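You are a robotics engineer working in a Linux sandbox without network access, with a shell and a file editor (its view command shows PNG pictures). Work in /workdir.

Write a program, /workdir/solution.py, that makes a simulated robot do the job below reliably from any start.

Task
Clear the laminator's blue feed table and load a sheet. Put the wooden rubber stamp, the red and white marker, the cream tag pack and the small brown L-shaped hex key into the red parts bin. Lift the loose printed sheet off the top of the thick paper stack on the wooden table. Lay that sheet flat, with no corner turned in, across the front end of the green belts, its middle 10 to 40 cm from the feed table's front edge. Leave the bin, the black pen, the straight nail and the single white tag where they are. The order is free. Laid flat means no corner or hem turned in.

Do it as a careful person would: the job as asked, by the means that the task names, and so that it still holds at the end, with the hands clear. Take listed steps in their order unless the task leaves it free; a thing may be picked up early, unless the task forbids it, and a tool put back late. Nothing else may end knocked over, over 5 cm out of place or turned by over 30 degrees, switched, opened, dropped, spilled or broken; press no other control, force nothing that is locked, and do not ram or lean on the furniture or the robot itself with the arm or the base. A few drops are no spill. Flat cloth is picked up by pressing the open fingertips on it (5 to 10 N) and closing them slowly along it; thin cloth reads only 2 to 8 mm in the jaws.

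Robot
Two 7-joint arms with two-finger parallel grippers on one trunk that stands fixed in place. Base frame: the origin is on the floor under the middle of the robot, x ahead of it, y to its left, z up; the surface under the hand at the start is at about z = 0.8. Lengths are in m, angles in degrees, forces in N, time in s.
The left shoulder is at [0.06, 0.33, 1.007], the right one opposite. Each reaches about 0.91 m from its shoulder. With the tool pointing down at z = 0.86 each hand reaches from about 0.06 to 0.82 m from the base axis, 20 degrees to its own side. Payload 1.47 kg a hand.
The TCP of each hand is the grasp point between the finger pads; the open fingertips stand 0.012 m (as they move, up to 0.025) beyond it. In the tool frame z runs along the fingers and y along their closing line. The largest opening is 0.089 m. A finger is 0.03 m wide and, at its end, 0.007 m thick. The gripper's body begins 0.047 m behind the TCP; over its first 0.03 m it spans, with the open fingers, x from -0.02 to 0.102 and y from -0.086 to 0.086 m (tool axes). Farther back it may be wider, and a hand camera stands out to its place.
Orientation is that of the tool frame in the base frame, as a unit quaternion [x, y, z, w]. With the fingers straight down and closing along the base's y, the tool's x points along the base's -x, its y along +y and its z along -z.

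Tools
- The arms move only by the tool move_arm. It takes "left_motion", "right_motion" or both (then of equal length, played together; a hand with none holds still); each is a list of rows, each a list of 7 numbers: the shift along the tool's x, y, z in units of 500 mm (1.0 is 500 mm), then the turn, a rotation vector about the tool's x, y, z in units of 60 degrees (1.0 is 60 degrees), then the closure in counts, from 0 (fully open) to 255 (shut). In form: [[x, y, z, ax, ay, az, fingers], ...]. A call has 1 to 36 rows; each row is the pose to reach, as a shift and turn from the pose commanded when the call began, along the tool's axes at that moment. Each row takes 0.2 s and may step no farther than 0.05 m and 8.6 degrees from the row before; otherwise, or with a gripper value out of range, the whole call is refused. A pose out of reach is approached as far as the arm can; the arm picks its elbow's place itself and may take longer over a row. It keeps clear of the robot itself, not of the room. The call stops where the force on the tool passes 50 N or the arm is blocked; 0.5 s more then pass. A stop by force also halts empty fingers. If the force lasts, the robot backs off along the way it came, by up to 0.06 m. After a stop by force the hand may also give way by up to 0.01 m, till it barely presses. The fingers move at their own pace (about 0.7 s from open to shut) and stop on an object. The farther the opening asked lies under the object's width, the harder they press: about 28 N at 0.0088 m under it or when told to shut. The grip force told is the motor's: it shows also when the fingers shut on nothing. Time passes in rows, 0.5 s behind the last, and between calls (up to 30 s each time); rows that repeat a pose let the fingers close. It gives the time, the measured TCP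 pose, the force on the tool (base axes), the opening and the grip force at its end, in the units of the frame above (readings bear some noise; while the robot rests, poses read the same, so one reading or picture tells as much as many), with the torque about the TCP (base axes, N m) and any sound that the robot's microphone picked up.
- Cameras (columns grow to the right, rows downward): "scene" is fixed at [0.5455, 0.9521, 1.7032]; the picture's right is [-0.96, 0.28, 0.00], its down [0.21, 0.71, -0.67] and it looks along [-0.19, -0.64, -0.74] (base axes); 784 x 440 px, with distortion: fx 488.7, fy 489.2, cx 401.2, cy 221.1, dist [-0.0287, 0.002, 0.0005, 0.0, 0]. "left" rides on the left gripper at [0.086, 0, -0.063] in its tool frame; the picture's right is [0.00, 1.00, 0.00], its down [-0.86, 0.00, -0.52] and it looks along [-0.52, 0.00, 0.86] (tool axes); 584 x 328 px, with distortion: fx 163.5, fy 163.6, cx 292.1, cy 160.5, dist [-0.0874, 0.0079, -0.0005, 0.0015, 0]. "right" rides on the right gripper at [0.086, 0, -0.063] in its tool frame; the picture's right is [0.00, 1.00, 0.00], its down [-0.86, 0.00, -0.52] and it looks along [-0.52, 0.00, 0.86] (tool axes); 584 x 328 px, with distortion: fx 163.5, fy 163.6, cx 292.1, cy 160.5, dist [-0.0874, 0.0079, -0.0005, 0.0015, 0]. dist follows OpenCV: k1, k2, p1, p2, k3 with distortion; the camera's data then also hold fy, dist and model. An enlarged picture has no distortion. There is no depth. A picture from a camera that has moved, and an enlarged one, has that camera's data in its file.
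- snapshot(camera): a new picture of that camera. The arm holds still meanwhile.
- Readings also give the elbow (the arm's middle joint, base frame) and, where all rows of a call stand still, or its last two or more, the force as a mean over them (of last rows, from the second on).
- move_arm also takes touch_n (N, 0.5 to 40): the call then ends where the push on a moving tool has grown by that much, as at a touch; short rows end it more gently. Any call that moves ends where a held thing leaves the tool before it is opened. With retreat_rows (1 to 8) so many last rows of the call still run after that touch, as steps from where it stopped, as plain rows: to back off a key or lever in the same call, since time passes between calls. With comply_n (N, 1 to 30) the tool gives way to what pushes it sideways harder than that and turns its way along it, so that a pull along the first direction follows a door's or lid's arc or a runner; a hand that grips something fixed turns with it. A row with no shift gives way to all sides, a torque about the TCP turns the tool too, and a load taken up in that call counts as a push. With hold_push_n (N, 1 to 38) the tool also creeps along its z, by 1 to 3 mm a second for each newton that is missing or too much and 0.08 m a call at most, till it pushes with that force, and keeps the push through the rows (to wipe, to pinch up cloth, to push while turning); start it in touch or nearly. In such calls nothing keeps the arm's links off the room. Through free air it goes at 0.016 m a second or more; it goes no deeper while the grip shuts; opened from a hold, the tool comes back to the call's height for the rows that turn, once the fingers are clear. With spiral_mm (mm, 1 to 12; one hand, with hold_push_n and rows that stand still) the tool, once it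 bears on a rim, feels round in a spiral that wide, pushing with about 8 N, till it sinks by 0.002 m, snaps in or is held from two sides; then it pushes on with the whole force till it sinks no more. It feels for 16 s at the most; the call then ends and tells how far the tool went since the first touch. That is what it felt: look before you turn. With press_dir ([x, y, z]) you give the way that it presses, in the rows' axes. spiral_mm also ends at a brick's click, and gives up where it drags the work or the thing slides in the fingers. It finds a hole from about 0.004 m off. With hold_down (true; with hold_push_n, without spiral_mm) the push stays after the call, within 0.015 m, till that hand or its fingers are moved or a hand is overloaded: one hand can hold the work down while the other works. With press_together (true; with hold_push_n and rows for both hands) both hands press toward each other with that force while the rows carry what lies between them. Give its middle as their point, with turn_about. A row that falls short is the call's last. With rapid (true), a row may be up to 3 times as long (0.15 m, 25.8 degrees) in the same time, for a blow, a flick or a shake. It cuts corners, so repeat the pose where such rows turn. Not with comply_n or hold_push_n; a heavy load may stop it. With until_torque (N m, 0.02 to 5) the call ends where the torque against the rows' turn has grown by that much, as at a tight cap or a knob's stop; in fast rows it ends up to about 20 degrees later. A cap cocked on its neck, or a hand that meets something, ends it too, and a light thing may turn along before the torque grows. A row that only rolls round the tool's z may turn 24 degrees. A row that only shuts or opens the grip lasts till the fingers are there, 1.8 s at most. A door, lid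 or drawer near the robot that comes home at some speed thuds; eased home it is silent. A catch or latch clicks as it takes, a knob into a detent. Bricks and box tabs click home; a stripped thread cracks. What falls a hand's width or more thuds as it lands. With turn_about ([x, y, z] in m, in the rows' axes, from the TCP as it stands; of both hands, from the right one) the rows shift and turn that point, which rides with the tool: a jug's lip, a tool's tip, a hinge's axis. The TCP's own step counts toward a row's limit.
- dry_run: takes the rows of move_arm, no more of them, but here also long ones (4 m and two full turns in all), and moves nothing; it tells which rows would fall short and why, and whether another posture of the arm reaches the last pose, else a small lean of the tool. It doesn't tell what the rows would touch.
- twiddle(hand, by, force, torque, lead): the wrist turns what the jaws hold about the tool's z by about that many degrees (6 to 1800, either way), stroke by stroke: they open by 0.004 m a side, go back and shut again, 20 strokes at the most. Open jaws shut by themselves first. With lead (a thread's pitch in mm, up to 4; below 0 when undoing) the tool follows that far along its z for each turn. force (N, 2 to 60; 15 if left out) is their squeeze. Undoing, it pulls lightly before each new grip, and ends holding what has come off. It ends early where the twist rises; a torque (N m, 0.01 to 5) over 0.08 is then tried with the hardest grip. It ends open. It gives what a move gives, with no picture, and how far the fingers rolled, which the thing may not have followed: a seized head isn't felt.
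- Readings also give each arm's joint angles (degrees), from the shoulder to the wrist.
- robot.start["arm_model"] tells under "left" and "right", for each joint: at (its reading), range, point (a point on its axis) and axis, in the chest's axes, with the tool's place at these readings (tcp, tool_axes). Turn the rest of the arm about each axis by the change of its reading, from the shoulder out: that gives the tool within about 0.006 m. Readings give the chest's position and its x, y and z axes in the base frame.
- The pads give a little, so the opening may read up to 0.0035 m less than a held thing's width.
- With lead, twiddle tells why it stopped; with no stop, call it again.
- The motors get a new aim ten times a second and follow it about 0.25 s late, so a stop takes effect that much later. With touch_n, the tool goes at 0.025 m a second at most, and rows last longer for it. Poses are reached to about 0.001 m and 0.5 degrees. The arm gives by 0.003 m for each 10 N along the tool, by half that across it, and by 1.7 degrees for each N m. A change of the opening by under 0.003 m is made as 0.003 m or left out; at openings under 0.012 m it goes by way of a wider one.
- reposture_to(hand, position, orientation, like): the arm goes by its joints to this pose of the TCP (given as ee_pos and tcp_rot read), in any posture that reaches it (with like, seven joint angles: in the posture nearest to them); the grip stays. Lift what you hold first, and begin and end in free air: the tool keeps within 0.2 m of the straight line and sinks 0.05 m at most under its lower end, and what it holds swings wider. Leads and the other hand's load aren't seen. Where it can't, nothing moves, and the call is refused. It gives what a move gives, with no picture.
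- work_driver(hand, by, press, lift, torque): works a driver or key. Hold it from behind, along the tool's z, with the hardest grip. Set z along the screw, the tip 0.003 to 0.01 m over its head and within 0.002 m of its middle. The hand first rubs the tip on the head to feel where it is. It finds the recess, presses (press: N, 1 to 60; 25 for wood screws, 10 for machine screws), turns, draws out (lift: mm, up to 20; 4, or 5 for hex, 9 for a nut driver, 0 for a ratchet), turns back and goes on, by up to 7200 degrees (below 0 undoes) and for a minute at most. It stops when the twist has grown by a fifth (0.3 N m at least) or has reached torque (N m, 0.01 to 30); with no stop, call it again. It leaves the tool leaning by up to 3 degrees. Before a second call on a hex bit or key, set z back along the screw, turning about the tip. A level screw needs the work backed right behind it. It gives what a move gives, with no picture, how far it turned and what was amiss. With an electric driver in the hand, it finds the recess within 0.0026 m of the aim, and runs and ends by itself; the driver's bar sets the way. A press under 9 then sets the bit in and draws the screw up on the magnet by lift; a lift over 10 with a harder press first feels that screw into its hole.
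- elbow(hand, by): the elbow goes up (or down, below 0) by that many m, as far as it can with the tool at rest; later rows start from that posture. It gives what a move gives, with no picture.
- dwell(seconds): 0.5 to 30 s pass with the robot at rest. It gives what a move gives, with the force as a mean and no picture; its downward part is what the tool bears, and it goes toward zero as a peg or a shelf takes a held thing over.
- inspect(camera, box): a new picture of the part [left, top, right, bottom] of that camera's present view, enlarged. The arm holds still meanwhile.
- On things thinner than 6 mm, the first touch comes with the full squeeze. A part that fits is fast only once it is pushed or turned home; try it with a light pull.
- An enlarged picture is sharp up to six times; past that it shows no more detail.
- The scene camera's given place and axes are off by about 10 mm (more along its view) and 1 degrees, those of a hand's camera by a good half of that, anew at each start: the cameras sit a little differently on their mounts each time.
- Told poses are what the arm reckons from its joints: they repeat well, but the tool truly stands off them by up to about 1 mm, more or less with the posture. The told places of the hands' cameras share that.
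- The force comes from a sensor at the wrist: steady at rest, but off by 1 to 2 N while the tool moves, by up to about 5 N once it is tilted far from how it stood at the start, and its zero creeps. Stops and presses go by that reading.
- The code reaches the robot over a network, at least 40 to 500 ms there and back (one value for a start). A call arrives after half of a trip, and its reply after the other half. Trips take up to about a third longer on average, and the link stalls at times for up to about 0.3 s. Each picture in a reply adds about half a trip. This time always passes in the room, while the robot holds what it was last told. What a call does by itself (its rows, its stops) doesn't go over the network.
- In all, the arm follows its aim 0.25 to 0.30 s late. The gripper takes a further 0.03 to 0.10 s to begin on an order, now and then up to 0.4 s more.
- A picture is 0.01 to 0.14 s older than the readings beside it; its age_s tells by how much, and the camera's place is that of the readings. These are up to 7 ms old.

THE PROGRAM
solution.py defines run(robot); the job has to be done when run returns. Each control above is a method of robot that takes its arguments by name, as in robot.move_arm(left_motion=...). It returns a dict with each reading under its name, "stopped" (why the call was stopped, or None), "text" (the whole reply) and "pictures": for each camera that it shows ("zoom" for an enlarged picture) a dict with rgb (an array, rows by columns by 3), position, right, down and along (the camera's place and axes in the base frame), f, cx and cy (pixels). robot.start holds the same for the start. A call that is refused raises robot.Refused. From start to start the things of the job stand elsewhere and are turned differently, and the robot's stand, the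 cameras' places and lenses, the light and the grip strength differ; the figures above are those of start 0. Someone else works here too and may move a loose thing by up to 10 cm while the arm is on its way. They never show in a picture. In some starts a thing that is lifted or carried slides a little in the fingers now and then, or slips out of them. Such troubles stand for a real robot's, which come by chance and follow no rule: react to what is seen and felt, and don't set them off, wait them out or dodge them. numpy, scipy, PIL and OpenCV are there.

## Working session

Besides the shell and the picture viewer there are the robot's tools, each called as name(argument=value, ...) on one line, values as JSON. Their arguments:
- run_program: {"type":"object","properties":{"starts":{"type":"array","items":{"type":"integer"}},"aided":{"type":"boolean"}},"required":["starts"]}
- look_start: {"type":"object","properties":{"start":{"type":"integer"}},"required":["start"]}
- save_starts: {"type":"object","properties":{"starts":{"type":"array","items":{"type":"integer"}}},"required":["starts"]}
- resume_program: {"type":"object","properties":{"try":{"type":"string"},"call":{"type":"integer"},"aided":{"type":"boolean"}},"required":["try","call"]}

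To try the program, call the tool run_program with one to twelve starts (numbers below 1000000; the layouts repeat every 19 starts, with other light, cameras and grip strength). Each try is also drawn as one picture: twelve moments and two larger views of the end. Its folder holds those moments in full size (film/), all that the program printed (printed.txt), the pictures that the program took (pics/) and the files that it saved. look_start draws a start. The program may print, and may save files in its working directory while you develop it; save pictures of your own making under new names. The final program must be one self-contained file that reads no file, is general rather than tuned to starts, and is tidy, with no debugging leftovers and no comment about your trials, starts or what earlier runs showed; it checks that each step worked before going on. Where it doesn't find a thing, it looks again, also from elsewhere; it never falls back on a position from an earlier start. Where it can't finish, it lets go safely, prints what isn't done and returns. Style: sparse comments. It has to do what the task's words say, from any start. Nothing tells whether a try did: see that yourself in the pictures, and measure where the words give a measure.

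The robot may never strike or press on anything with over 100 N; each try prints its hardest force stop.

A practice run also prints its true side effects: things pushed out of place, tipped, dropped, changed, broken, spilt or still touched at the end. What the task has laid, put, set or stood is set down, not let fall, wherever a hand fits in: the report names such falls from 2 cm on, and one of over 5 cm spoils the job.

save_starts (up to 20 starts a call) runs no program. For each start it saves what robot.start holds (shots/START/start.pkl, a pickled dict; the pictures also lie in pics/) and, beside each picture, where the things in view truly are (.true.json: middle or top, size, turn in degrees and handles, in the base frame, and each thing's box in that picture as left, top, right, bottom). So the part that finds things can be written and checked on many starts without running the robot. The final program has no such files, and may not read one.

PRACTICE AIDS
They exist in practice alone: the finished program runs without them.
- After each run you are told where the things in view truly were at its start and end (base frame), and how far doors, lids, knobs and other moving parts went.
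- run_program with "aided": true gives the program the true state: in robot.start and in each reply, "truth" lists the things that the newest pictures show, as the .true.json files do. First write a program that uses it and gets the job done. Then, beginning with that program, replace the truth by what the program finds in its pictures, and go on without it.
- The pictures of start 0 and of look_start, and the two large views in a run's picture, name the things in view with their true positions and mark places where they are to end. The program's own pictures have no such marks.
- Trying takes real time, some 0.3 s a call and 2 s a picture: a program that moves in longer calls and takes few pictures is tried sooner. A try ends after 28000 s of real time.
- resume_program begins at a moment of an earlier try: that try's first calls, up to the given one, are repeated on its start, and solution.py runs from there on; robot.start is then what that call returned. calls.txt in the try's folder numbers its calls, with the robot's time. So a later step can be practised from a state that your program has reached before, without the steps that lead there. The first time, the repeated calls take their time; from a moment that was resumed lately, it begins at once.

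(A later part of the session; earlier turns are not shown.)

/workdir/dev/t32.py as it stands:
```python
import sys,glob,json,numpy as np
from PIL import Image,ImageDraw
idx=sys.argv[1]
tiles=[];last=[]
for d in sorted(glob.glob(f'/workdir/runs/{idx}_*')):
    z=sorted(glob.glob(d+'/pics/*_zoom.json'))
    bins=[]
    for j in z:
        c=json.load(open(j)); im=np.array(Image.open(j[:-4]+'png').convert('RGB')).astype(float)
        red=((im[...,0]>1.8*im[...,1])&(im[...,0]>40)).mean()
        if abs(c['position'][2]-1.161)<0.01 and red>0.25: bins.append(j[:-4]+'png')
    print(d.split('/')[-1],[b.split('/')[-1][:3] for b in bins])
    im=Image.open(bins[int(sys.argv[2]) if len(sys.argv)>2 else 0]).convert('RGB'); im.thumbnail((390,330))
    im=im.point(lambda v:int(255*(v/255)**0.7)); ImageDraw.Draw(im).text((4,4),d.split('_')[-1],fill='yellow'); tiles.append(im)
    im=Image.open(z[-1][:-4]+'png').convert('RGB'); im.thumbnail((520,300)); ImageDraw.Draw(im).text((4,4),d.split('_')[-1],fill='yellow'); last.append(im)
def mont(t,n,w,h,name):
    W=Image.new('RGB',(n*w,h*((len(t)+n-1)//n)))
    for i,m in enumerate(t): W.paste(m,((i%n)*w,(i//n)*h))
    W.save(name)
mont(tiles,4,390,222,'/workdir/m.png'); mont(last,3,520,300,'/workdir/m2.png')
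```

View /workdir/m.png

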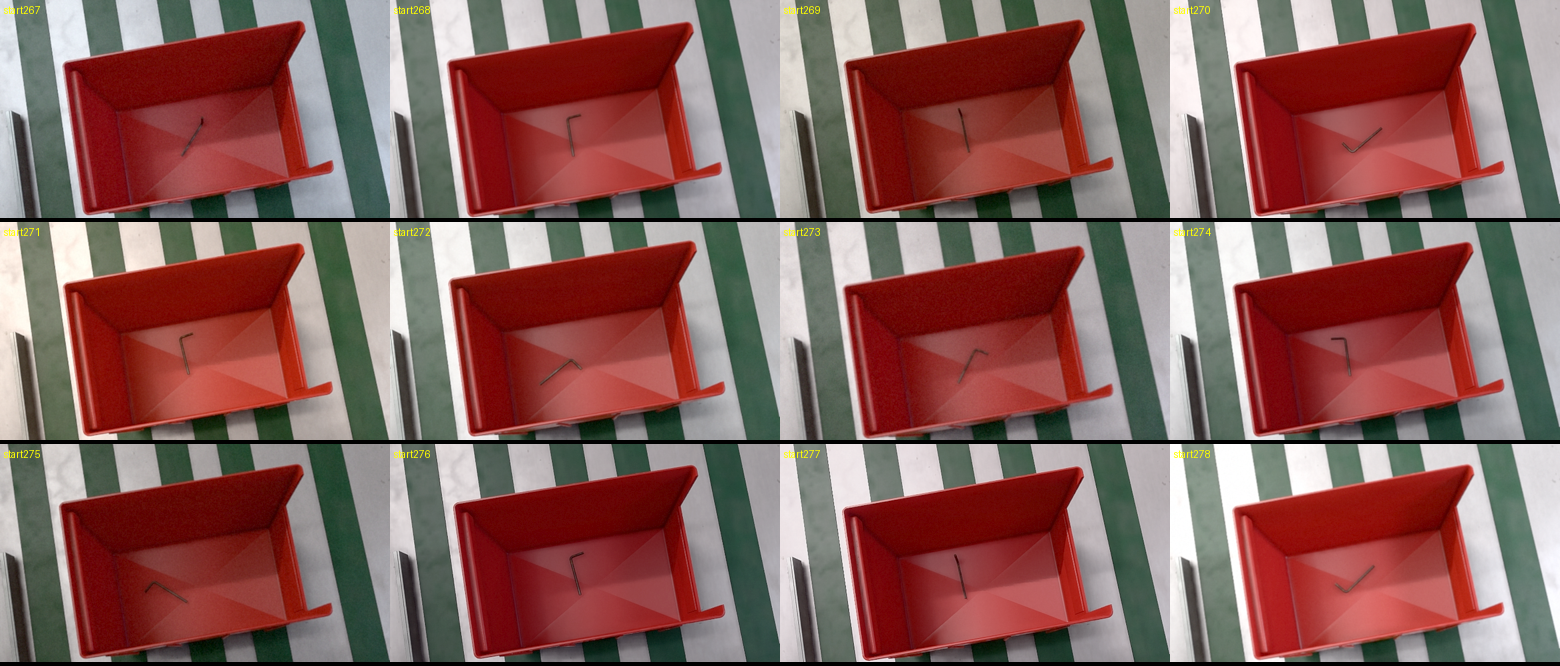

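View /workdir/m2.png

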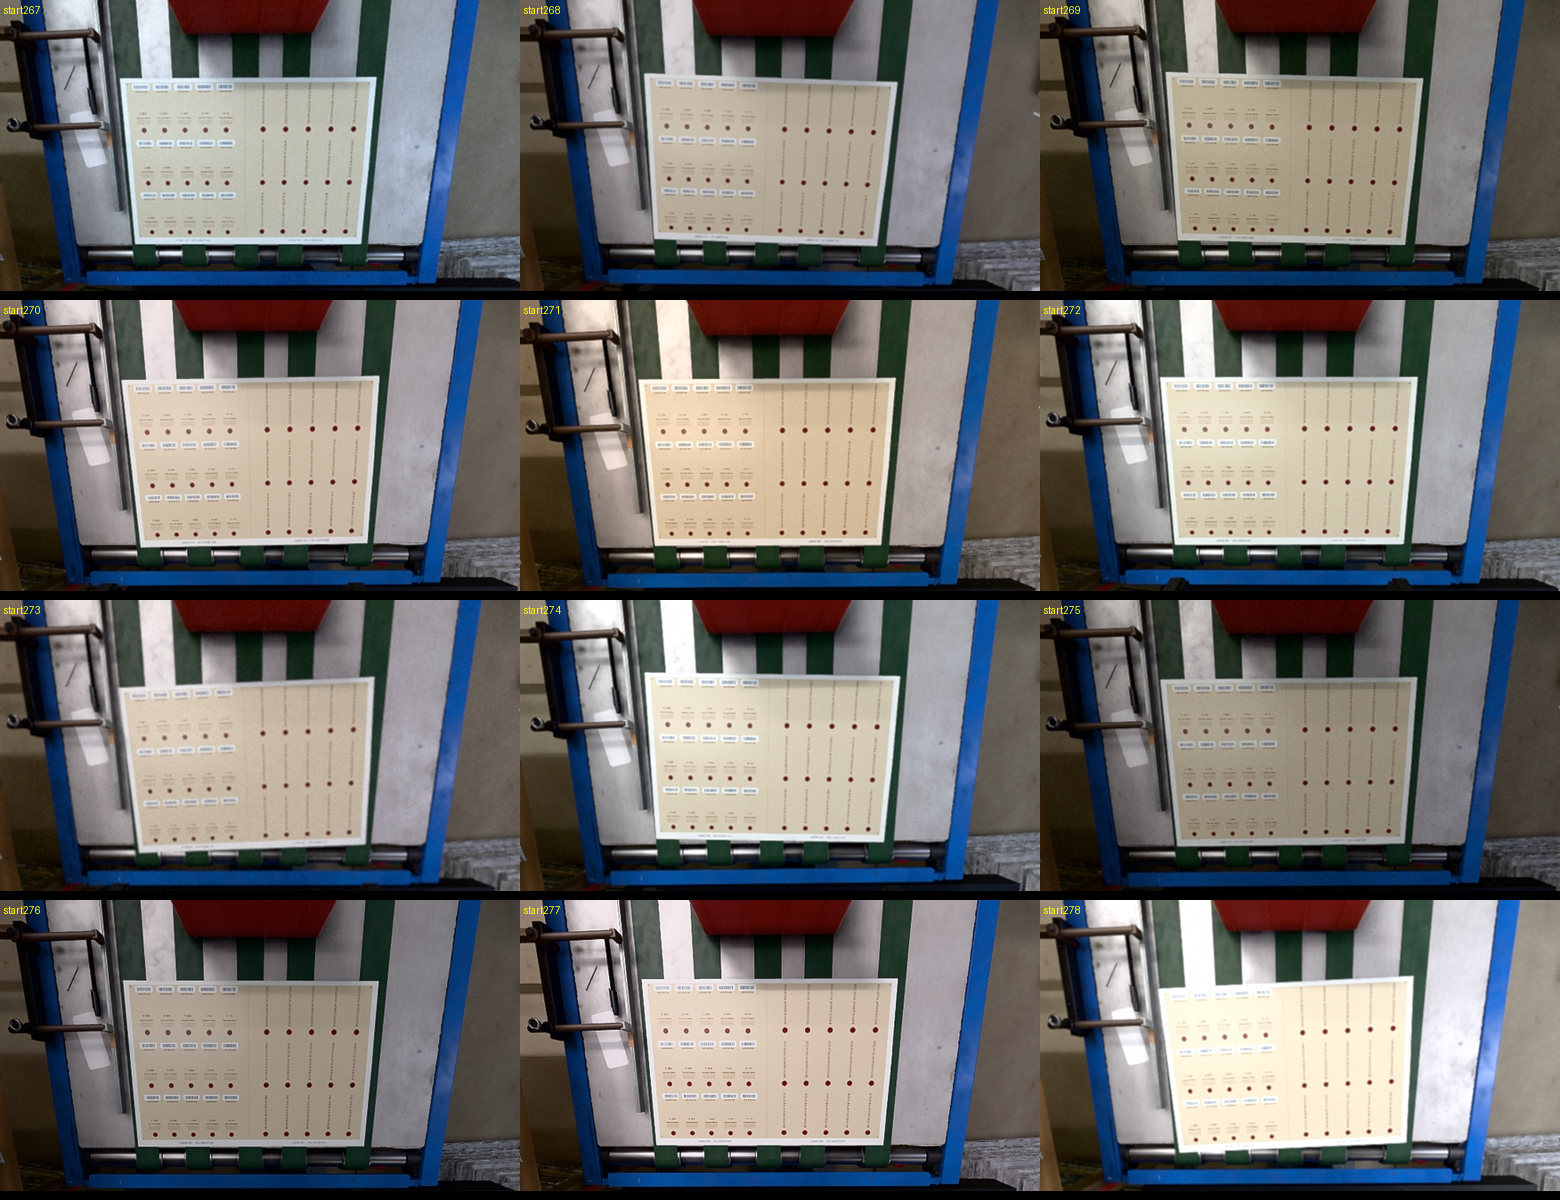

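View /workdir/runs/041_start269/film.png

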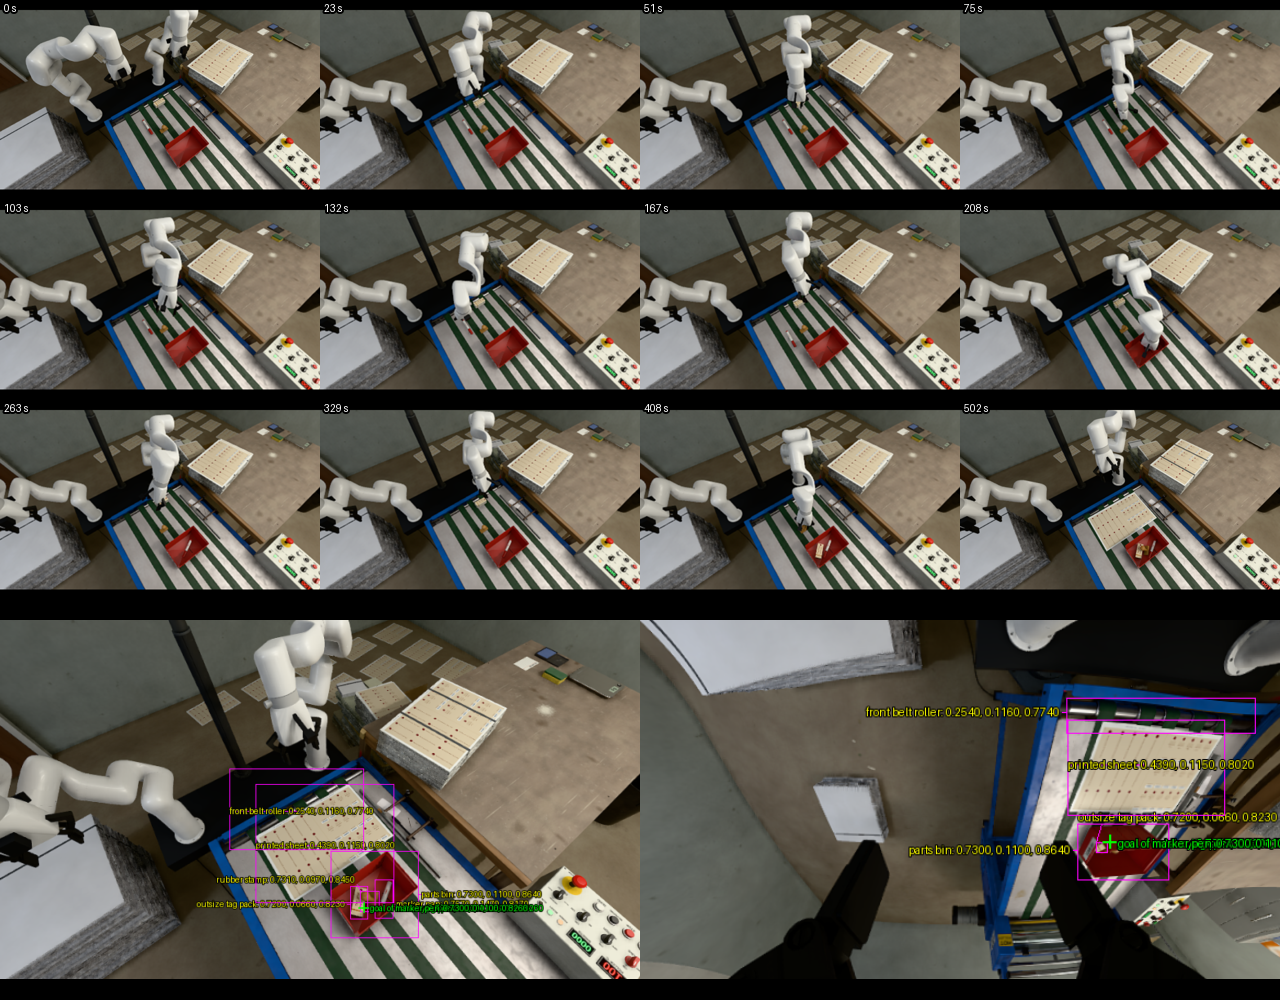

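```bash
cd /workdir && sed -n 55,125p runs/041_start269/calls.txt | cut -c1-200; ls runs/041_start269/pics | sed -n 1,400p | grep png | tr '\n' ' '
```

```text
55 96.7 s move_arm
56 98.4 s move_arm
57 100.2 s move_arm
58 100.4 s inspect
59 102.7 s move_arm
60 104.9 s move_arm
61 105.0 s inspect
62 105.3 s inspect
63 107.9 s move_arm
64 109.3 s reposture_to
65 111.8 s move_arm
66 112.9 s reposture_to
67 115.2 s move_arm
68 115.4 s inspect
69 121.0 s move_arm
70 123.3 s move_arm
71 125.7 s move_arm
72 127.1 s reposture_to
73 129.4 s move_arm
74 131.7 s move_arm
75 133.2 s move_arm
76 133.4 s inspect
77 135.2 s move_arm
78 138.0 s move_arm
79 139.9 s move_arm
80 142.2 s move_arm
81 144.7 s move_arm
82 146.6 s move_arm
83 148.9 s move_arm
84 151.0 s move_arm
85 153.1 s move_arm
86 155.2 s move_arm
87 155.4 s inspect
88 157.7 s move_arm
89 159.8 s move_arm
90 159.9 s inspect
91 160.2 s inspect
92 162.9 s move_arm
93 165.4 s move_arm
94 166.6 s reposture_to
95 168.9 s move_arm
96 169.1 s inspect
97 174.2 s move_arm
98 176.5 s move_arm
99 177.6 s reposture_to
100 179.2 s move_arm
101 179.3 s inspect
102 181.2 s move_arm
103 184.0 s move_arm
104 185.9 s move_arm
105 188.2 s move_arm
106 189.7 s move_arm
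107 191.6 s move_arm
108 192.7 s move_arm
109 194.6 s move_arm
110 196.4 s move_arm
111 196.6 s snapshot
112 203.2 s move_arm
113 205.5 s move_arm
114 207.6 s move_arm
115 209.3 s move_arm
116 211.0 s move_arm
117 212.1 s move_arm
118 214.0 s move_arm
119 215.9 s move_arm
120 216.1 s inspect
121 218.4 s move_arm
122 220.5 s move_arm
123 220.7 s inspect
124 220.9 s inspect
125 223.6 s move_arm
000_left.png 000_right.png 000_scene.png 006_left.png 011_left.png 015_left.png 020_left.png 024_left.png 027_left.png 030_zoom.png 036_zoom.png 037_zoom.png 045_zoom.png 050_zoom.png 064_left.png 073_zoom.png 077_zoom.png 078_zoom.png 086_zoom.png 096_zoom.png 109_zoom.png 113_zoom.png 114_zoom.png 120_zoom.png 126_zoom.png 138_left.png 148_zoom.png 152_zoom.png 153_zoom.png 158_zoom.png 162_zoom.png 174_zoom.png 179_zoom.png 180_zoom.png 185_zoom.png 193_zoom.png 206_zoom.png 210_zoom.png 211_zoom.png 217_zoom.png 225_zoom.png 236_left.png 245_zoom.png 249_zoom.png 250_zoom.png 256_zoom.png 261_zoom.png 272_left.png 280_zoom.png 283_zoom.png 284_zoom.png 289_zoom.png 294_left.png 313_zoom.png 
```

run_program(starts=[279,280,281,282,283,284,285,1000,1003,1007,1011,1016], aided=false)

```text
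start 279: the program ran to its end; ended at 323 s after 175 calls; force stops 0; side effects: none; picture: runs/042_start279/film.png
truly, at the start (base frame, m): rubber stamp middle [0.522, 0.218, 0.84], turned 151.0 degrees; parts bin middle [0.78, 0.06, 0.864], turned 0.0 degrees; hex key middle [0.363, 0.067, 0.803], turned -172.0 degrees; outsize tag pack middle [0.493, 0.126, 0.819], turned -165.0 degrees; marker pen middle [0.555, -0.089, 0.809], turned -27.0 degrees; printed sheet middle [0.445, 0.661, 1.048], its own corners [[0.25, 0.855, 1.048], [0.341, 0.407, 1.048], [0.64, 0.468, 1.048], [0.549, 0.916, 1.048]], 100% lying open; feed belts top [0.49, 0.065, 0.802], turned -90.0 degrees; front belt roller middle [0.304, 0.066, 0.774], turned to 0.0 degrees (shut 0.0, open 360.0)
truly, at the end (base frame, m): rubber stamp middle [0.765, 0.008, 0.844], turned 128.0 degrees; parts bin middle [0.78, 0.06, 0.864], turned 0.0 degrees; outsize tag pack middle [0.782, 0.07, 0.823], turned 121.0 degrees; marker pen middle [0.833, 0.042, 0.817], turned -93.0 degrees; printed sheet middle [0.425, 0.065, 0.802], its own corners [[0.279, 0.297, 0.802], [0.267, -0.16, 0.802], [0.572, -0.168, 0.802], [0.583, 0.289, 0.802]], 100% lying open; feed belts top [0.49, 0.065, 0.802], turned -90.0 degrees; front belt roller middle [0.304, 0.066, 0.774], turned to 0.0 degrees (shut 0.0, open 360.0)
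truly, parts that move: front belt roller turns from 0 (shut) to 360 (open) degrees: 0 at the start, 0 to 0 on the way, 0 at the end; side guide slides from 0 (shut) to 30 (open) mm: 0 at the start, 0 to 0 on the way, 0 at the end; guide clamp screw turns from 0 (shut) to 180 (open) degrees: 0 at the start, 0 to 0 on the way, 0 at the end; knee stop slides from 0 (shut) to 8 (open) mm: 0 at the start, 0 to 0 on the way, 0 at the end; conveyor belts slides from 0 (shut) to 500000 (open) mm: 0 at the start, 0 to 0 on the way, 0 at the end
Done.

start 280: the program ran to its end; ended at 409 s after 230 calls; force stops 0; side effects: none; picture: runs/042_start280/film.png
truly, at the start (base frame, m): rubber stamp middle [0.492, 0.156, 0.84], turned 6.0 degrees; parts bin middle [0.73, 0.16, 0.864], turned 0.0 degrees; hex key middle [0.444, 0.373, 0.803], turned -96.0 degrees; outsize tag pack middle [0.394, 0.22, 0.819], turned 22.0 degrees; marker pen middle [0.548, 0.03, 0.809], turned 1.0 degrees; printed sheet middle [0.395, 0.761, 1.048], its own corners [[0.2, 0.955, 1.048], [0.291, 0.507, 1.048], [0.59, 0.568, 1.048], [0.499, 1.016, 1.048]], 100% lying open; feed belts top [0.44, 0.165, 0.802], turned -90.0 degrees; printed sheet bundle middle [0.394, 0.791, 1.032], turned -79.0 degrees; printed sheet bundle middle [0.395, 0.791, 1.009], turned -78.0 degrees; printed sheet bundle middle [0.396, 0.791, 0.987], turned -79.0 degrees; guide clamp screw middle [0.5, 0.538, 0.859], turned to 0.0 degrees (shut 0.0, open 180.0); printed sheet bundle middle [0.395, 0.791, 0.964], turned -79.0 degrees; front belt roller middle [0.254, 0.166, 0.774], turned to 0.0 degrees (shut 0.0, open 360.0); printed sheet bundle middle [0.395, 0.791, 0.941], turned -79.0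 degrees
truly, at the end (base frame, m): rubber stamp middle [0.747, 0.212, 0.846], turned 116.0 degrees; parts bin middle [0.73, 0.16, 0.864], turned 0.0 degrees; outsize tag pack middle [0.718, 0.147, 0.837], turned -2.0 degrees; marker pen middle [0.73, 0.156, 0.814], turned -61.0 degrees; printed sheet middle [0.43, 0.164, 0.802], its own corners [[0.273, 0.389, 0.802], [0.283, -0.068, 0.802], [0.588, -0.061, 0.802], [0.578, 0.396, 0.802]], 100% lying open; feed belts top [0.44, 0.165, 0.802], turned -90.0 degrees; front belt roller middle [0.254, 0.166, 0.774], turned to 0.0 degrees (shut 0.0, open 360.0)
truly, parts that move: guide clamp screw turns from 0 (shut) to 180 (open) degrees: 0 at the start, 0 to 0 on the way, 0 at the end; front belt roller turns from 0 (shut) to 360 (open) degrees: 0 at the start, 0 to 0 on the way, 0 at the end; side guide slides from 0 (shut) to 30 (open) mm: 0 at the start, 0 to 0 on the way, 0 at the end; conveyor belts slides from 0 (shut) to 500000 (open) mm: 0 at the start, 0 to 0 on the way, 0 at the end; knee stop slides from 0 (shut) to 8 (open) mm: 0 at the start, 0 to 0 on the way, 0 at the end
Trying again: the marker was missed.
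Done.

start 281: the program ran to its end; ended at 344 s after 188 calls; force stops 0; side effects: none; picture: runs/042_start281/film.png
truly, at the start (base frame, m): rubber stamp middle [0.53, 0.07, 0.84], turned -90.0 degrees; parts bin middle [0.73, 0.11, 0.864], turned 0.0 degrees; hex key middle [0.432, 0.108, 0.803], turned -90.0 degrees; outsize tag pack middle [0.32, 0.17, 0.819], turned -90.0 degrees; marker pen middle [0.44, -0.02, 0.809], turned 0.0 degrees; printed sheet middle [0.395, 0.711, 1.048], its own corners [[0.2, 0.905, 1.048], [0.291, 0.457, 1.048], [0.59, 0.518, 1.048], [0.499, 0.966, 1.048]], 100% lying open; feed belts top [0.44, 0.115, 0.802], turned -90.0 degrees
truly, at the end (base frame, m): rubber stamp middle [0.733, 0.038, 0.844], turned -9.0 degrees; parts bin middle [0.73, 0.11, 0.864], turned 0.0 degrees; outsize tag pack middle [0.723, 0.087, 0.835], turned 178.0 degrees; marker pen middle [0.74, 0.121, 0.817], turned -63.0 degrees; printed sheet middle [0.438, 0.112, 0.802], its own corners [[0.288, 0.343, 0.802], [0.282, -0.114, 0.802], [0.587, -0.118, 0.802], [0.593, 0.339, 0.802]], 100% lying open; feed belts top [0.44, 0.115, 0.802], turned -90.0 degrees; front belt roller middle [0.254, 0.116, 0.774], turned to 0.0 degrees (shut 0.0, open 360.0)
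truly, parts that move: front belt roller turns from 0 (shut) to 360 (open) degrees: 0 at the start, 0 to 0 on the way, 0 at the end; side guide slides from 0 (shut) to 30 (open) mm: 0 at the start, 0 to 0 on the way, 0 at the end; guide clamp screw turns from 0 (shut) to 180 (open) degrees: 0 at the start, 0 to 0 on the way, 0 at the end; knee stop slides from 0 (shut) to 8 (open) mm: 0 at the start, 0 to 0 on the way, 0 at the end; conveyor belts slides from 0 (shut) to 500000 (open) mm: 0 at the start, 0 to 0.1 on the way, 0.1 at the end
Done.

start 282: the program ran to its end; ended at 418 s after 204 calls; force stops 0; side effects: none; picture: runs/042_start282/film.png
truly, at the start (base frame, m): rubber stamp middle [0.53, 0.12, 0.84], turned -90.0 degrees; parts bin middle [0.73, 0.16, 0.864], turned 0.0 degrees; hex key middle [0.432, 0.158, 0.803], turned -90.0 degrees; outsize tag pack middle [0.32, 0.22, 0.819], turned -90.0 degrees; marker pen middle [0.44, 0.03, 0.809], turned 0.0 degrees; printed sheet middle [0.395, 0.761, 1.048], its own corners [[0.2, 0.955, 1.048], [0.291, 0.507, 1.048], [0.59, 0.568, 1.048], [0.499, 1.016, 1.048]], 100% lying open; feed belts top [0.44, 0.165, 0.802], turned -90.0 degrees; front belt roller middle [0.254, 0.166, 0.774], turned to 0.0 degrees (shut 0.0, open 360.0)
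truly, at the end (base frame, m): rubber stamp middle [0.703, 0.168, 0.844], turned -63.0 degrees; parts bin middle [0.73, 0.16, 0.864], turned 0.0 degrees; hex key middle [0.728, 0.197, 0.807], turned 153.0 degrees; outsize tag pack middle [0.726, 0.106, 0.833], turned 179.0 degrees; marker pen middle [0.737, 0.168, 0.817], turned -60.0 degrees; printed sheet middle [0.433, 0.167, 0.802], its own corners [[0.28, 0.395, 0.802], [0.281, -0.062, 0.802], [0.586, -0.061, 0.802], [0.585, 0.396, 0.802]], 100% lying open; feed belts top [0.44, 0.165, 0.802], turned -90.0 degrees; front belt roller middle [0.254, 0.166, 0.774], turned to 0.0 degrees (shut 0.0, open 360.0)
truly, parts that move: front belt roller turns from 0 (shut) to 360 (open) degrees: 0 at the start, 0 to 0 on the way, 0 at the end; side guide slides from 0 (shut) to 30 (open) mm: 0 at the start, 0 to 0 on the way, 0 at the end; guide clamp screw turns from 0 (shut) to 180 (open) degrees: 0 at the start, 0 to 0 on the way, 0 at the end; knee stop slides from 0 (shut) to 8 (open) mm: 0 at the start, 0 to 0 on the way, 0 at the end; conveyor belts slides from 0 (shut) to 500000 (open) mm: 0 at the start, 0 to 0 on the way, 0 at the end
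Trying again: the tag pack slipped out.
Done.

start 283: the program ran to its end; ended at 382 s after 181 calls; force stops 0; side effects: none; picture: runs/042_start283/film.png
truly, at the start (base frame, m): rubber stamp middle [0.425, 0.182, 0.84], turned -6.0 degrees; parts bin middle [0.73, 0.11, 0.864], turned 0.0 degrees; hex key middle [0.432, 0.016, 0.803], turned 179.0 degrees; outsize tag pack middle [0.47, 0.277, 0.819], turned 170.0 degrees; marker pen middle [0.354, -0.059, 0.809], turned 4.0 degrees; printed sheet middle [0.395, 0.711, 1.048], its own corners [[0.2, 0.905, 1.048], [0.291, 0.457, 1.048], [0.59, 0.518, 1.048], [0.499, 0.966, 1.048]], 100% lying open; feed belts top [0.44, 0.115, 0.802], turned -90.0 degrees
truly, at the end (base frame, m): rubber stamp middle [0.713, 0.04, 0.844], turned -11.0 degrees; parts bin middle [0.73, 0.11, 0.864], turned 0.0 degrees; outsize tag pack middle [0.726, 0.098, 0.838], turned 178.0 degrees; marker pen middle [0.739, 0.116, 0.816], turned 119.0 degrees; printed sheet middle [0.438, 0.113, 0.802], its own corners [[0.289, 0.343, 0.802], [0.282, -0.113, 0.802], [0.587, -0.118, 0.802], [0.594, 0.339, 0.802]], 100% lying open; feed belts top [0.44, 0.115, 0.802], turned -90.0 degrees; front belt roller middle [0.254, 0.116, 0.774], turned to 0.0 degrees (shut 0.0, open 360.0)
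truly, parts that move: front belt roller turns from 0 (shut) to 360 (open) degrees: 0 at the start, 0 to 0 on the way, 0 at the end; side guide slides from 0 (shut) to 30 (open) mm: 0 at the start, 0 to 0 on the way, 0 at the end; guide clamp screw turns from 0 (shut) to 180 (open) degrees: 0 at the start, 0 to 0 on the way, 0 at the end; conveyor belts slides from 0 (shut) to 500000 (open) mm: 0 at the start, 0 to 0 on the way, 0 at the end
Done.

start 284: the program ran to its end; ended at 426 s after 241 calls; force stops 0; side effects: none; picture: runs/042_start284/film.png
truly, at the start (base frame, m): rubber stamp middle [0.53, 0.07, 0.84], turned -90.0 degrees; parts bin middle [0.73, 0.11, 0.864], turned 0.0 degrees; hex key middle [0.432, 0.107, 0.803], turned -90.0 degrees; outsize tag pack middle [0.32, 0.17, 0.819], turned -90.0 degrees; marker pen middle [0.44, -0.02, 0.809], turned 0.0 degrees; printed sheet middle [0.395, 0.711, 1.048], its own corners [[0.2, 0.905, 1.048], [0.291, 0.457, 1.048], [0.59, 0.518, 1.048], [0.499, 0.966, 1.048]], 100% lying open; feed belts top [0.44, 0.115, 0.802], turned -90.0 degrees
truly, at the end (base frame, m): rubber stamp middle [0.715, 0.046, 0.844], turned -24.0 degrees; parts bin middle [0.73, 0.11, 0.864], turned 0.0 degrees; outsize tag pack middle [0.729, 0.104, 0.823], turned 130.0 degrees; marker pen middle [0.76, 0.13, 0.816], turned 119.0 degrees; printed sheet middle [0.439, 0.113, 0.802], its own corners [[0.292, 0.345, 0.802], [0.281, -0.111, 0.802], [0.586, -0.119, 0.802], [0.597, 0.338, 0.802]], 100% lying open; feed belts top [0.44, 0.115, 0.802], turned -90.0 degrees; front belt roller middle [0.254, 0.116, 0.774], turned to 0.0 degrees (shut 0.0, open 360.0)
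truly, parts that move: front belt roller turns from 0 (shut) to 360 (open) degrees: 0 at the start, 0 to 0 on the way, 0 at the end; side guide slides from 0 (shut) to 30 (open) mm: 0 at the start, 0 to 0 on the way, 0 at the end; guide clamp screw turns from 0 (shut) to 180 (open) degrees: 0 at the start, 0 to 0 on the way, 0 at the end; conveyor belts slides from 0 (shut) to 500000 (open) mm: 0 at the start, 0 to 0.1 on the way, 0.1 at the end
Trying again: the marker slipped out.
Trying again: the marker slipped out.
Done.

start 285: the program ran to its end; ended at 407 s after 215 calls; force stops 0; side effects: none; picture: runs/042_start285/film.png
truly, at the start (base frame, m): rubber stamp middle [0.51, -0.108, 0.84], turned -102.0 degrees; parts bin middle [0.73, 0.11, 0.864], turned 0.0 degrees; hex key middle [0.545, 0.225, 0.803], turned 74.0 degrees; outsize tag pack middle [0.335, -0.037, 0.819], turned -83.0 degrees; marker pen middle [0.44, -0.02, 0.809], turned 0.0 degrees; printed sheet middle [0.395, 0.711, 1.048], its own corners [[0.2, 0.905, 1.048], [0.291, 0.457, 1.048], [0.59, 0.518, 1.048], [0.499, 0.966, 1.048]], 100% lying open; feed belts top [0.44, 0.115, 0.802], turned -90.0 degrees; front belt roller middle [0.254, 0.116, 0.774], turned to 0.0 degrees (shut 0.0, open 360.0)
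truly, at the end (base frame, m): rubber stamp middle [0.693, 0.192, 0.828], turned 140.0 degrees; parts bin middle [0.73, 0.11, 0.864], turned 0.0 degrees; hex key middle [0.752, 0.126, 0.807], turned -21.0 degrees; outsize tag pack middle [0.743, 0.087, 0.838], turned -45.0 degrees; marker pen middle [0.735, 0.12, 0.817], turned -114.0 degrees; printed sheet middle [0.44, 0.112, 0.802], its own corners [[0.29, 0.342, 0.802], [0.285, -0.115, 0.802], [0.59, -0.118, 0.802], [0.595, 0.339, 0.802]], 100% lying open; feed belts top [0.44, 0.115, 0.802], turned -90.0 degrees; front belt roller middle [0.254, 0.116, 0.774], turned to 0.0 degrees (shut 0.0, open 360.0)
truly, parts that move: front belt roller turns from 0 (shut) to 360 (open) degrees: 0 at the start, 0 to 0 on the way, 0 at the end; side guide slides from 0 (shut) to 30 (open) mm: 0 at the start, 0 to 0 on the way, 0 at the end; guide clamp screw turns from 0 (shut) to 180 (open) degrees: 0 at the start, 0 to 0 on the way, 0 at the end; conveyor belts slides from 0 (shut) to 500000 (open) mm: 0 at the start, 0 to 0 on the way, 0 at the end
Trying again: the tag pack slipped out.
Done.

start 1000: the program ran to its end; ended at 324 s after 184 calls; force stops 0; side effects: none; picture: runs/042_start1000/film.png
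truly, at the start (base frame, m): rubber stamp middle [0.608, 0.113, 0.84], turned 77.0 degrees; parts bin middle [0.73, 0.11, 0.864], turned 0.0 degrees; hex key middle [0.385, -0.059, 0.803], turned -31.0 degrees; outsize tag pack middle [0.428, 0.187, 0.819], turned -124.0 degrees; marker pen middle [0.531, -0.029, 0.809], turned 7.0 degrees; printed sheet middle [0.395, 0.711, 1.048], its own corners [[0.2, 0.905, 1.048], [0.291, 0.457, 1.048], [0.59, 0.518, 1.048], [0.499, 0.966, 1.048]], 100% lying open; feed belts top [0.44, 0.115, 0.802], turned -90.0 degrees
truly, at the end (base frame, m): rubber stamp middle [0.753, 0.05, 0.844], turned 56.0 degrees; parts bin middle [0.73, 0.11, 0.864], turned 0.0 degrees; outsize tag pack middle [0.715, 0.125, 0.838], turned -34.0 degrees; marker pen middle [0.735, 0.121, 0.817], turned -111.0 degrees; printed sheet middle [0.441, 0.113, 0.802], its own corners [[0.294, 0.345, 0.802], [0.283, -0.112, 0.802], [0.588, -0.119, 0.802], [0.599, 0.338, 0.802]], 100% lying open; feed belts top [0.44, 0.115, 0.802], turned -90.0 degrees; front belt roller middle [0.254, 0.116, 0.774], turned to 0.0 degrees (shut 0.0, open 360.0)
truly, parts that move: front belt roller turns from 0 (shut) to 360 (open) degrees: 0 at the start, 0 to 0 on the way, 0 at the end; side guide slides from 0 (shut) to 30 (open) mm: 0 at the start, 0 to 0 on the way, 0 at the end; guide clamp screw turns from 0 (shut) to 180 (open) degrees: 0 at the start, 0 to 0 on the way, 0 at the end; conveyor belts slides from 0 (shut) to 500000 (open) mm: 0 at the start, 0 to 0 on the way, 0 at the end
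Done.

start 1003: the program ran to its end; ended at 359 s after 179 calls; force stops 0; side effects: none; picture: runs/042_start1003/film.png
truly, at the start (base frame, m): rubber stamp middle [0.53, 0.07, 0.84], turned -90.0 degrees; parts bin middle [0.73, 0.11, 0.864], turned 0.0 degrees; hex key middle [0.432, 0.107, 0.803], turned -90.0 degrees; outsize tag pack middle [0.32, 0.17, 0.819], turned -90.0 degrees; marker pen middle [0.44, -0.02, 0.809], turned 0.0 degrees; printed sheet middle [0.395, 0.711, 1.048], its own corners [[0.2, 0.905, 1.048], [0.291, 0.457, 1.048], [0.59, 0.518, 1.048], [0.499, 0.966, 1.048]], 100% lying open; feed belts top [0.44, 0.115, 0.802], turned -90.0 degrees
truly, at the end (base frame, m): rubber stamp middle [0.755, 0.16, 0.846], turned -57.0 degrees; parts bin middle [0.73, 0.11, 0.864], turned 0.0 degrees; outsize tag pack middle [0.73, 0.084, 0.836], turned 1.0 degrees; marker pen middle [0.74, 0.118, 0.817], turned -60.0 degrees; printed sheet middle [0.436, 0.112, 0.802], its own corners [[0.281, 0.339, 0.802], [0.286, -0.118, 0.802], [0.591, -0.115, 0.802], [0.586, 0.342, 0.802]], 100% lying open; feed belts top [0.44, 0.115, 0.802], turned -90.0 degrees; front belt roller middle [0.254, 0.116, 0.774], turned to 0.0 degrees (shut 0.0, open 360.0)
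truly, parts that move: front belt roller turns from 0 (shut) to 360 (open) degrees: 0 at the start, 0 to 0 on the way, 0 at the end; side guide slides from 0 (shut) to 30 (open) mm: 0 at the start, 0 to 0 on the way, 0 at the end; guide clamp screw turns from 0 (shut) to 180 (open) degrees: 0 at the start, 0 to 0 on the way, 0 at the end; knee stop slides from 0 (shut) to 8 (open) mm: 0 at the start, 0 to 0 on the way, 0 at the end; conveyor belts slides from 0 (shut) to 500000 (open) mm: 0 at the start, 0 to 0 on the way, 0 at the end
Done.

start 1007: the program ran to its end; ended at 330 s after 187 calls; force stops 0; side effects: none; picture: runs/042_start1007/film.png
truly, at the start (base frame, m): rubber stamp middle [0.51, -0.108, 0.84], turned -102.0 degrees; parts bin middle [0.73, 0.11, 0.864], turned 0.0 degrees; hex key middle [0.545, 0.225, 0.803], turned 74.0 degrees; outsize tag pack middle [0.335, -0.037, 0.819], turned -83.0 degrees; marker pen middle [0.44, -0.02, 0.809], turned 0.0 degrees; printed sheet middle [0.395, 0.711, 1.048], its own corners [[0.2, 0.905, 1.048], [0.291, 0.457, 1.048], [0.59, 0.518, 1.048], [0.499, 0.966, 1.048]], 100% lying open; feed belts top [0.44, 0.115, 0.802], turned -90.0 degrees
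truly, at the end (base frame, m): rubber stamp middle [0.771, 0.165, 0.846], turned -64.0 degrees; parts bin middle [0.73, 0.11, 0.864], turned 0.0 degrees; outsize tag pack middle [0.731, 0.095, 0.823], turned -59.0 degrees; marker pen middle [0.75, 0.127, 0.814], turned 124.0 degrees; printed sheet middle [0.445, 0.114, 0.802], its own corners [[0.303, 0.349, 0.802], [0.283, -0.107, 0.802], [0.587, -0.121, 0.802], [0.608, 0.336, 0.802]], 100% lying open; feed belts top [0.44, 0.115, 0.802], turned -90.0 degrees; front belt roller middle [0.254, 0.116, 0.774], turned to 0.0 degrees (shut 0.0, open 360.0)
truly, parts that move: front belt roller turns from 0 (shut) to 360 (open) degrees: 0 at the start, 0 to 0 on the way, 0 at the end; side guide slides from 0 (shut) to 30 (open) mm: 0 at the start, 0 to 0 on the way, 0 at the end; guide clamp screw turns from 0 (shut) to 180 (open) degrees: 0 at the start, 0 to 0 on the way, 0 at the end; conveyor belts slides from 0 (shut) to 500000 (open) mm: 0 at the start, 0 to 0 on the way, 0 at the end
Done.

start 1011: the program ran to its end; ended at 351 s after 183 calls; force stops 0; side effects: none; picture: runs/042_start1011/film.png
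truly, at the start (base frame, m): rubber stamp middle [0.563, 0.269, 0.84], turned -76.0 degrees; parts bin middle [0.73, 0.16, 0.864], turned 0.0 degrees; hex key middle [0.417, 0.071, 0.803], turned -66.0 degrees; outsize tag pack middle [0.524, 0.213, 0.819], turned -26.0 degrees; marker pen middle [0.396, -0.002, 0.809], turned -171.0 degrees; printed sheet middle [0.395, 0.761, 1.048], its own corners [[0.2, 0.955, 1.048], [0.291, 0.507, 1.048], [0.59, 0.568, 1.048], [0.499, 1.016, 1.048]], 100% lying open; feed belts top [0.44, 0.165, 0.802], turned -90.0 degrees; guide clamp screw middle [0.5, 0.538, 0.859], turned to 0.0 degrees (shut 0.0, open 180.0); printed sheet bundle middle [0.394, 0.791, 1.032], turned -79.0 degrees; printed sheet bundle middle [0.395, 0.791, 1.009], turned -78.0 degrees; blank tag middle [0.487, 0.461, 0.8], its own corners [[0.434, 0.471, 0.8], [0.443, 0.43, 0.8], [0.539, 0.451, 0.8], [0.53, 0.492, 0.8]], 100% lying open; printed sheet bundle middle [0.396, 0.791, 0.987], turned -79.0 degrees; printed sheet bundle middle [0.395, 0.791, 0.964], turned -79.0 degrees; front belt roller middle [0.254, 0.166, 0.774], turned to 0.0 degrees (shut 0.0, open 360.0); pen cap middle [0.551, 0.443, 0.805], turned -89.0 degrees; side guide middle [0.576, 0.447, 0.823], slid to 0.0 (shut 0.0, open 0.03)
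truly, at the end (base frame, m): rubber stamp middle [0.717, 0.109, 0.844], turned -67.0 degrees; parts bin middle [0.73, 0.16, 0.864], turned 0.0 degrees; hex key middle [0.746, 0.175, 0.807], turned -27.0 degrees; outsize tag pack middle [0.738, 0.178, 0.837], turned 2.0 degrees; marker pen middle [0.726, 0.167, 0.814], turned -62.0 degrees; printed sheet middle [0.436, 0.163, 0.802], its own corners [[0.283, 0.391, 0.802], [0.285, -0.066, 0.802], [0.59, -0.065, 0.802], [0.588, 0.392, 0.802]], 100% lying open; feed belts top [0.44, 0.165, 0.802], turned -90.0 degrees; front belt roller middle [0.254, 0.166, 0.774], turned to 0.0 degrees (shut 0.0, open 360.0)
truly, parts that move: guide clamp screw turns from 0 (shut) to 180 (open) degrees: 0 at the start, 0 to 0 on the way, 0 at the end; front belt roller turns from 0 (shut) to 360 (open) degrees: 0 at the start, 0 to 0 on the way, 0 at the end; side guide slides from 0 (shut) to 30 (open) mm: 0 at the start, 0 to 0 on the way, 0 at the end; knee stop slides from 0 (shut) to 8 (open) mm: 0 at the start, 0 to 0 on the way, 0 at the end; conveyor belts slides from 0 (shut) to 500000 (open) mm: 0 at the start, 0 to 0 on the way, 0 at the end
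Done.

start 1016: the program ran to its end; ended at 356 s after 205 calls; force stops 0; side effects: none; picture: runs/042_start1016/film.png
truly, at the start (base frame, m): rubber stamp middle [0.53, 0.12, 0.84], turned -90.0 degrees; parts bin middle [0.73, 0.16, 0.864], turned 0.0 degrees; hex key middle [0.432, 0.157, 0.803], turned -90.0 degrees; outsize tag pack middle [0.32, 0.22, 0.819], turned -90.0 degrees; marker pen middle [0.44, 0.03, 0.809], turned 0.0 degrees; printed sheet middle [0.395, 0.761, 1.048], its own corners [[0.2, 0.955, 1.048], [0.291, 0.507, 1.048], [0.59, 0.568, 1.048], [0.499, 1.016, 1.048]], 100% lying open; feed belts top [0.44, 0.165, 0.802], turned -90.0 degrees; guide clamp screw middle [0.5, 0.538, 0.859], turned to 0.0 degrees (shut 0.0, open 180.0)
truly, at the end (base frame, m): rubber stamp middle [0.71, 0.149, 0.853], turned -177.0 degrees; parts bin middle [0.73, 0.16, 0.864], turned 0.0 degrees; hex key middle [0.753, 0.197, 0.807], turned 150.0 degrees; outsize tag pack middle [0.728, 0.111, 0.834], turned -1.0 degrees; marker pen middle [0.736, 0.172, 0.817], turned -60.0 degrees; printed sheet middle [0.436, 0.165, 0.802], its own corners [[0.286, 0.394, 0.802], [0.281, -0.063, 0.802], [0.586, -0.065, 0.802], [0.591, 0.392, 0.802]], 100% lying open; feed belts top [0.44, 0.165, 0.802], turned -90.0 degrees; front belt roller middle [0.254, 0.166, 0.774], turned to 0.0 degrees (shut 0.0, open 360.0)
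truly, parts that move: guide clamp screw turns from 0 (shut) to 180 (open) degrees: 0 at the start, 0 to 0 on the way, 0 at the end; front belt roller turns from 0 (shut) to 360 (open) degrees: 0 at the start, 0 to 0 on the way, 0 at the end; side guide slides from 0 (shut) to 30 (open) mm: 0 at the start, 0 to 0 on the way, 0 at the end; conveyor belts slides from 0 (shut) to 500000 (open) mm: 0 at the start, 0 to 0 on the way, 0 at the end
Trying again: the marker slipped out.
Done.
```

```bash
cd /workdir && python3 dev/t32.py 042 && ls runs/042_start280/pics | grep png | tr '\n' ' '; echo; sed -n 60,125p runs/042_start280/calls.txt | tr '\n' ';'; echo; grep -n "was missed\|slipped out" solution.py
```

```text
042_start1000 ['066', '109', '150', '184']
042_start1003 ['068', '108', '146', '180']
042_start1007 ['070', '116', '153', '188']
042_start1011 ['070', '115', '150', '183']
042_start1016 ['069', '097', '136', '174', '208']
042_start279 ['064', '105', '143', '177']
042_start280 ['099', '125', '163', '197', '236']
042_start281 ['073', '116', '150', '188']
042_start282 ['073', '112', '140', '173', '207']
042_start283 ['067', '114', '150', '185']
042_start284 ['072', '102', '137', '179', '213', '248']
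042_start285 ['072', '114', '147', '183', '221']
000_left.png 000_right.png 000_scene.png 006_left.png 011_left.png 015_left.png 019_left.png 024_left.png 028_left.png 030_zoom.png 037_zoom.png 038_zoom.png 045_zoom.png 060_zoom.png 067_zoom.png 068_zoom.png 075_zoom.png 088_left.png 099_zoom.png 103_zoom.png 104_zoom.png 110_zoom.png 115_zoom.png 125_zoom.png 129_zoom.png 130_zoom.png 136_zoom.png 141_zoom.png 153_left.png 163_zoom.png 167_zoom.png 168_zoom.png 173_zoom.png 178_zoom.png 189_left.png 197_zoom.png 201_zoom.png 202_zoom.png 208_zoom.png 216_zoom.png 227_left.png 236_zoom.png 239_zoom.png 240_zoom.png 245_zoom.png 250_left.png 270_zoom.png 
60 101.8 s move_arm;61 104.4 s move_arm;62 106.9 s move_arm;63 108.3 s move_arm;64 110.8 s move_arm;65 112.2 s move_arm;66 114.0 s move_arm;67 115.0 s move_arm;68 117.4 s move_arm;69 119.6 s move_arm;70 119.7 s snapshot;71 126.2 s move_arm;72 128.4 s move_arm;73 130.4 s move_arm;74 132.0 s move_arm;75 133.6 s move_arm;76 134.6 s move_arm;77 136.6 s move_arm;78 138.4 s move_arm;79 138.5 s inspect;80 140.7 s move_arm;81 142.7 s move_arm;82 142.8 s inspect;83 142.9 s inspect;84 145.4 s move_arm;85 147.8 s move_arm;86 149.2 s reposture_to;87 151.4 s move_arm;88 151.5 s inspect;89 156.6 s move_arm;90 158.6 s move_arm;91 160.0 s move_arm;92 160.1 s inspect;93 161.8 s move_arm;94 164.5 s move_arm;95 166.0 s move_arm;96 167.0 s move_arm;97 169.2 s move_arm;98 171.2 s move_arm;99 173.0 s move_arm;100 175.0 s move_arm;101 175.0 s inspect;102 177.1 s move_arm;103 179.2 s move_arm;104 179.2 s inspect;105 179.4 s inspect;106 181.8 s move_arm;107 184.2 s move_arm;108 185.6 s reposture_to;109 187.8 s move_arm;110 187.8 s inspect;111 193.1 s move_arm;112 195.1 s move_arm;113 196.1 s reposture_to;114 197.5 s move_arm;115 197.6 s inspect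;116 199.3 s move_arm;117 202.0 s move_arm;118 203.8 s move_arm;119 205.8 s move_arm;120 207.2 s move_arm;121 209.0 s move_arm;122 210.0 s move_arm;123 212.4 s move_arm;124 213.4 s reposture_to;125 213.5 s snapshot;
1105:    def check_hold(self, name, plan, complaint="slipped out"):
1163:        self.check_hold(name, plan, "was missed")
1302:    def check_hold(self, complaint="slipped out"):
1316:        self.check_hold("was missed")
```

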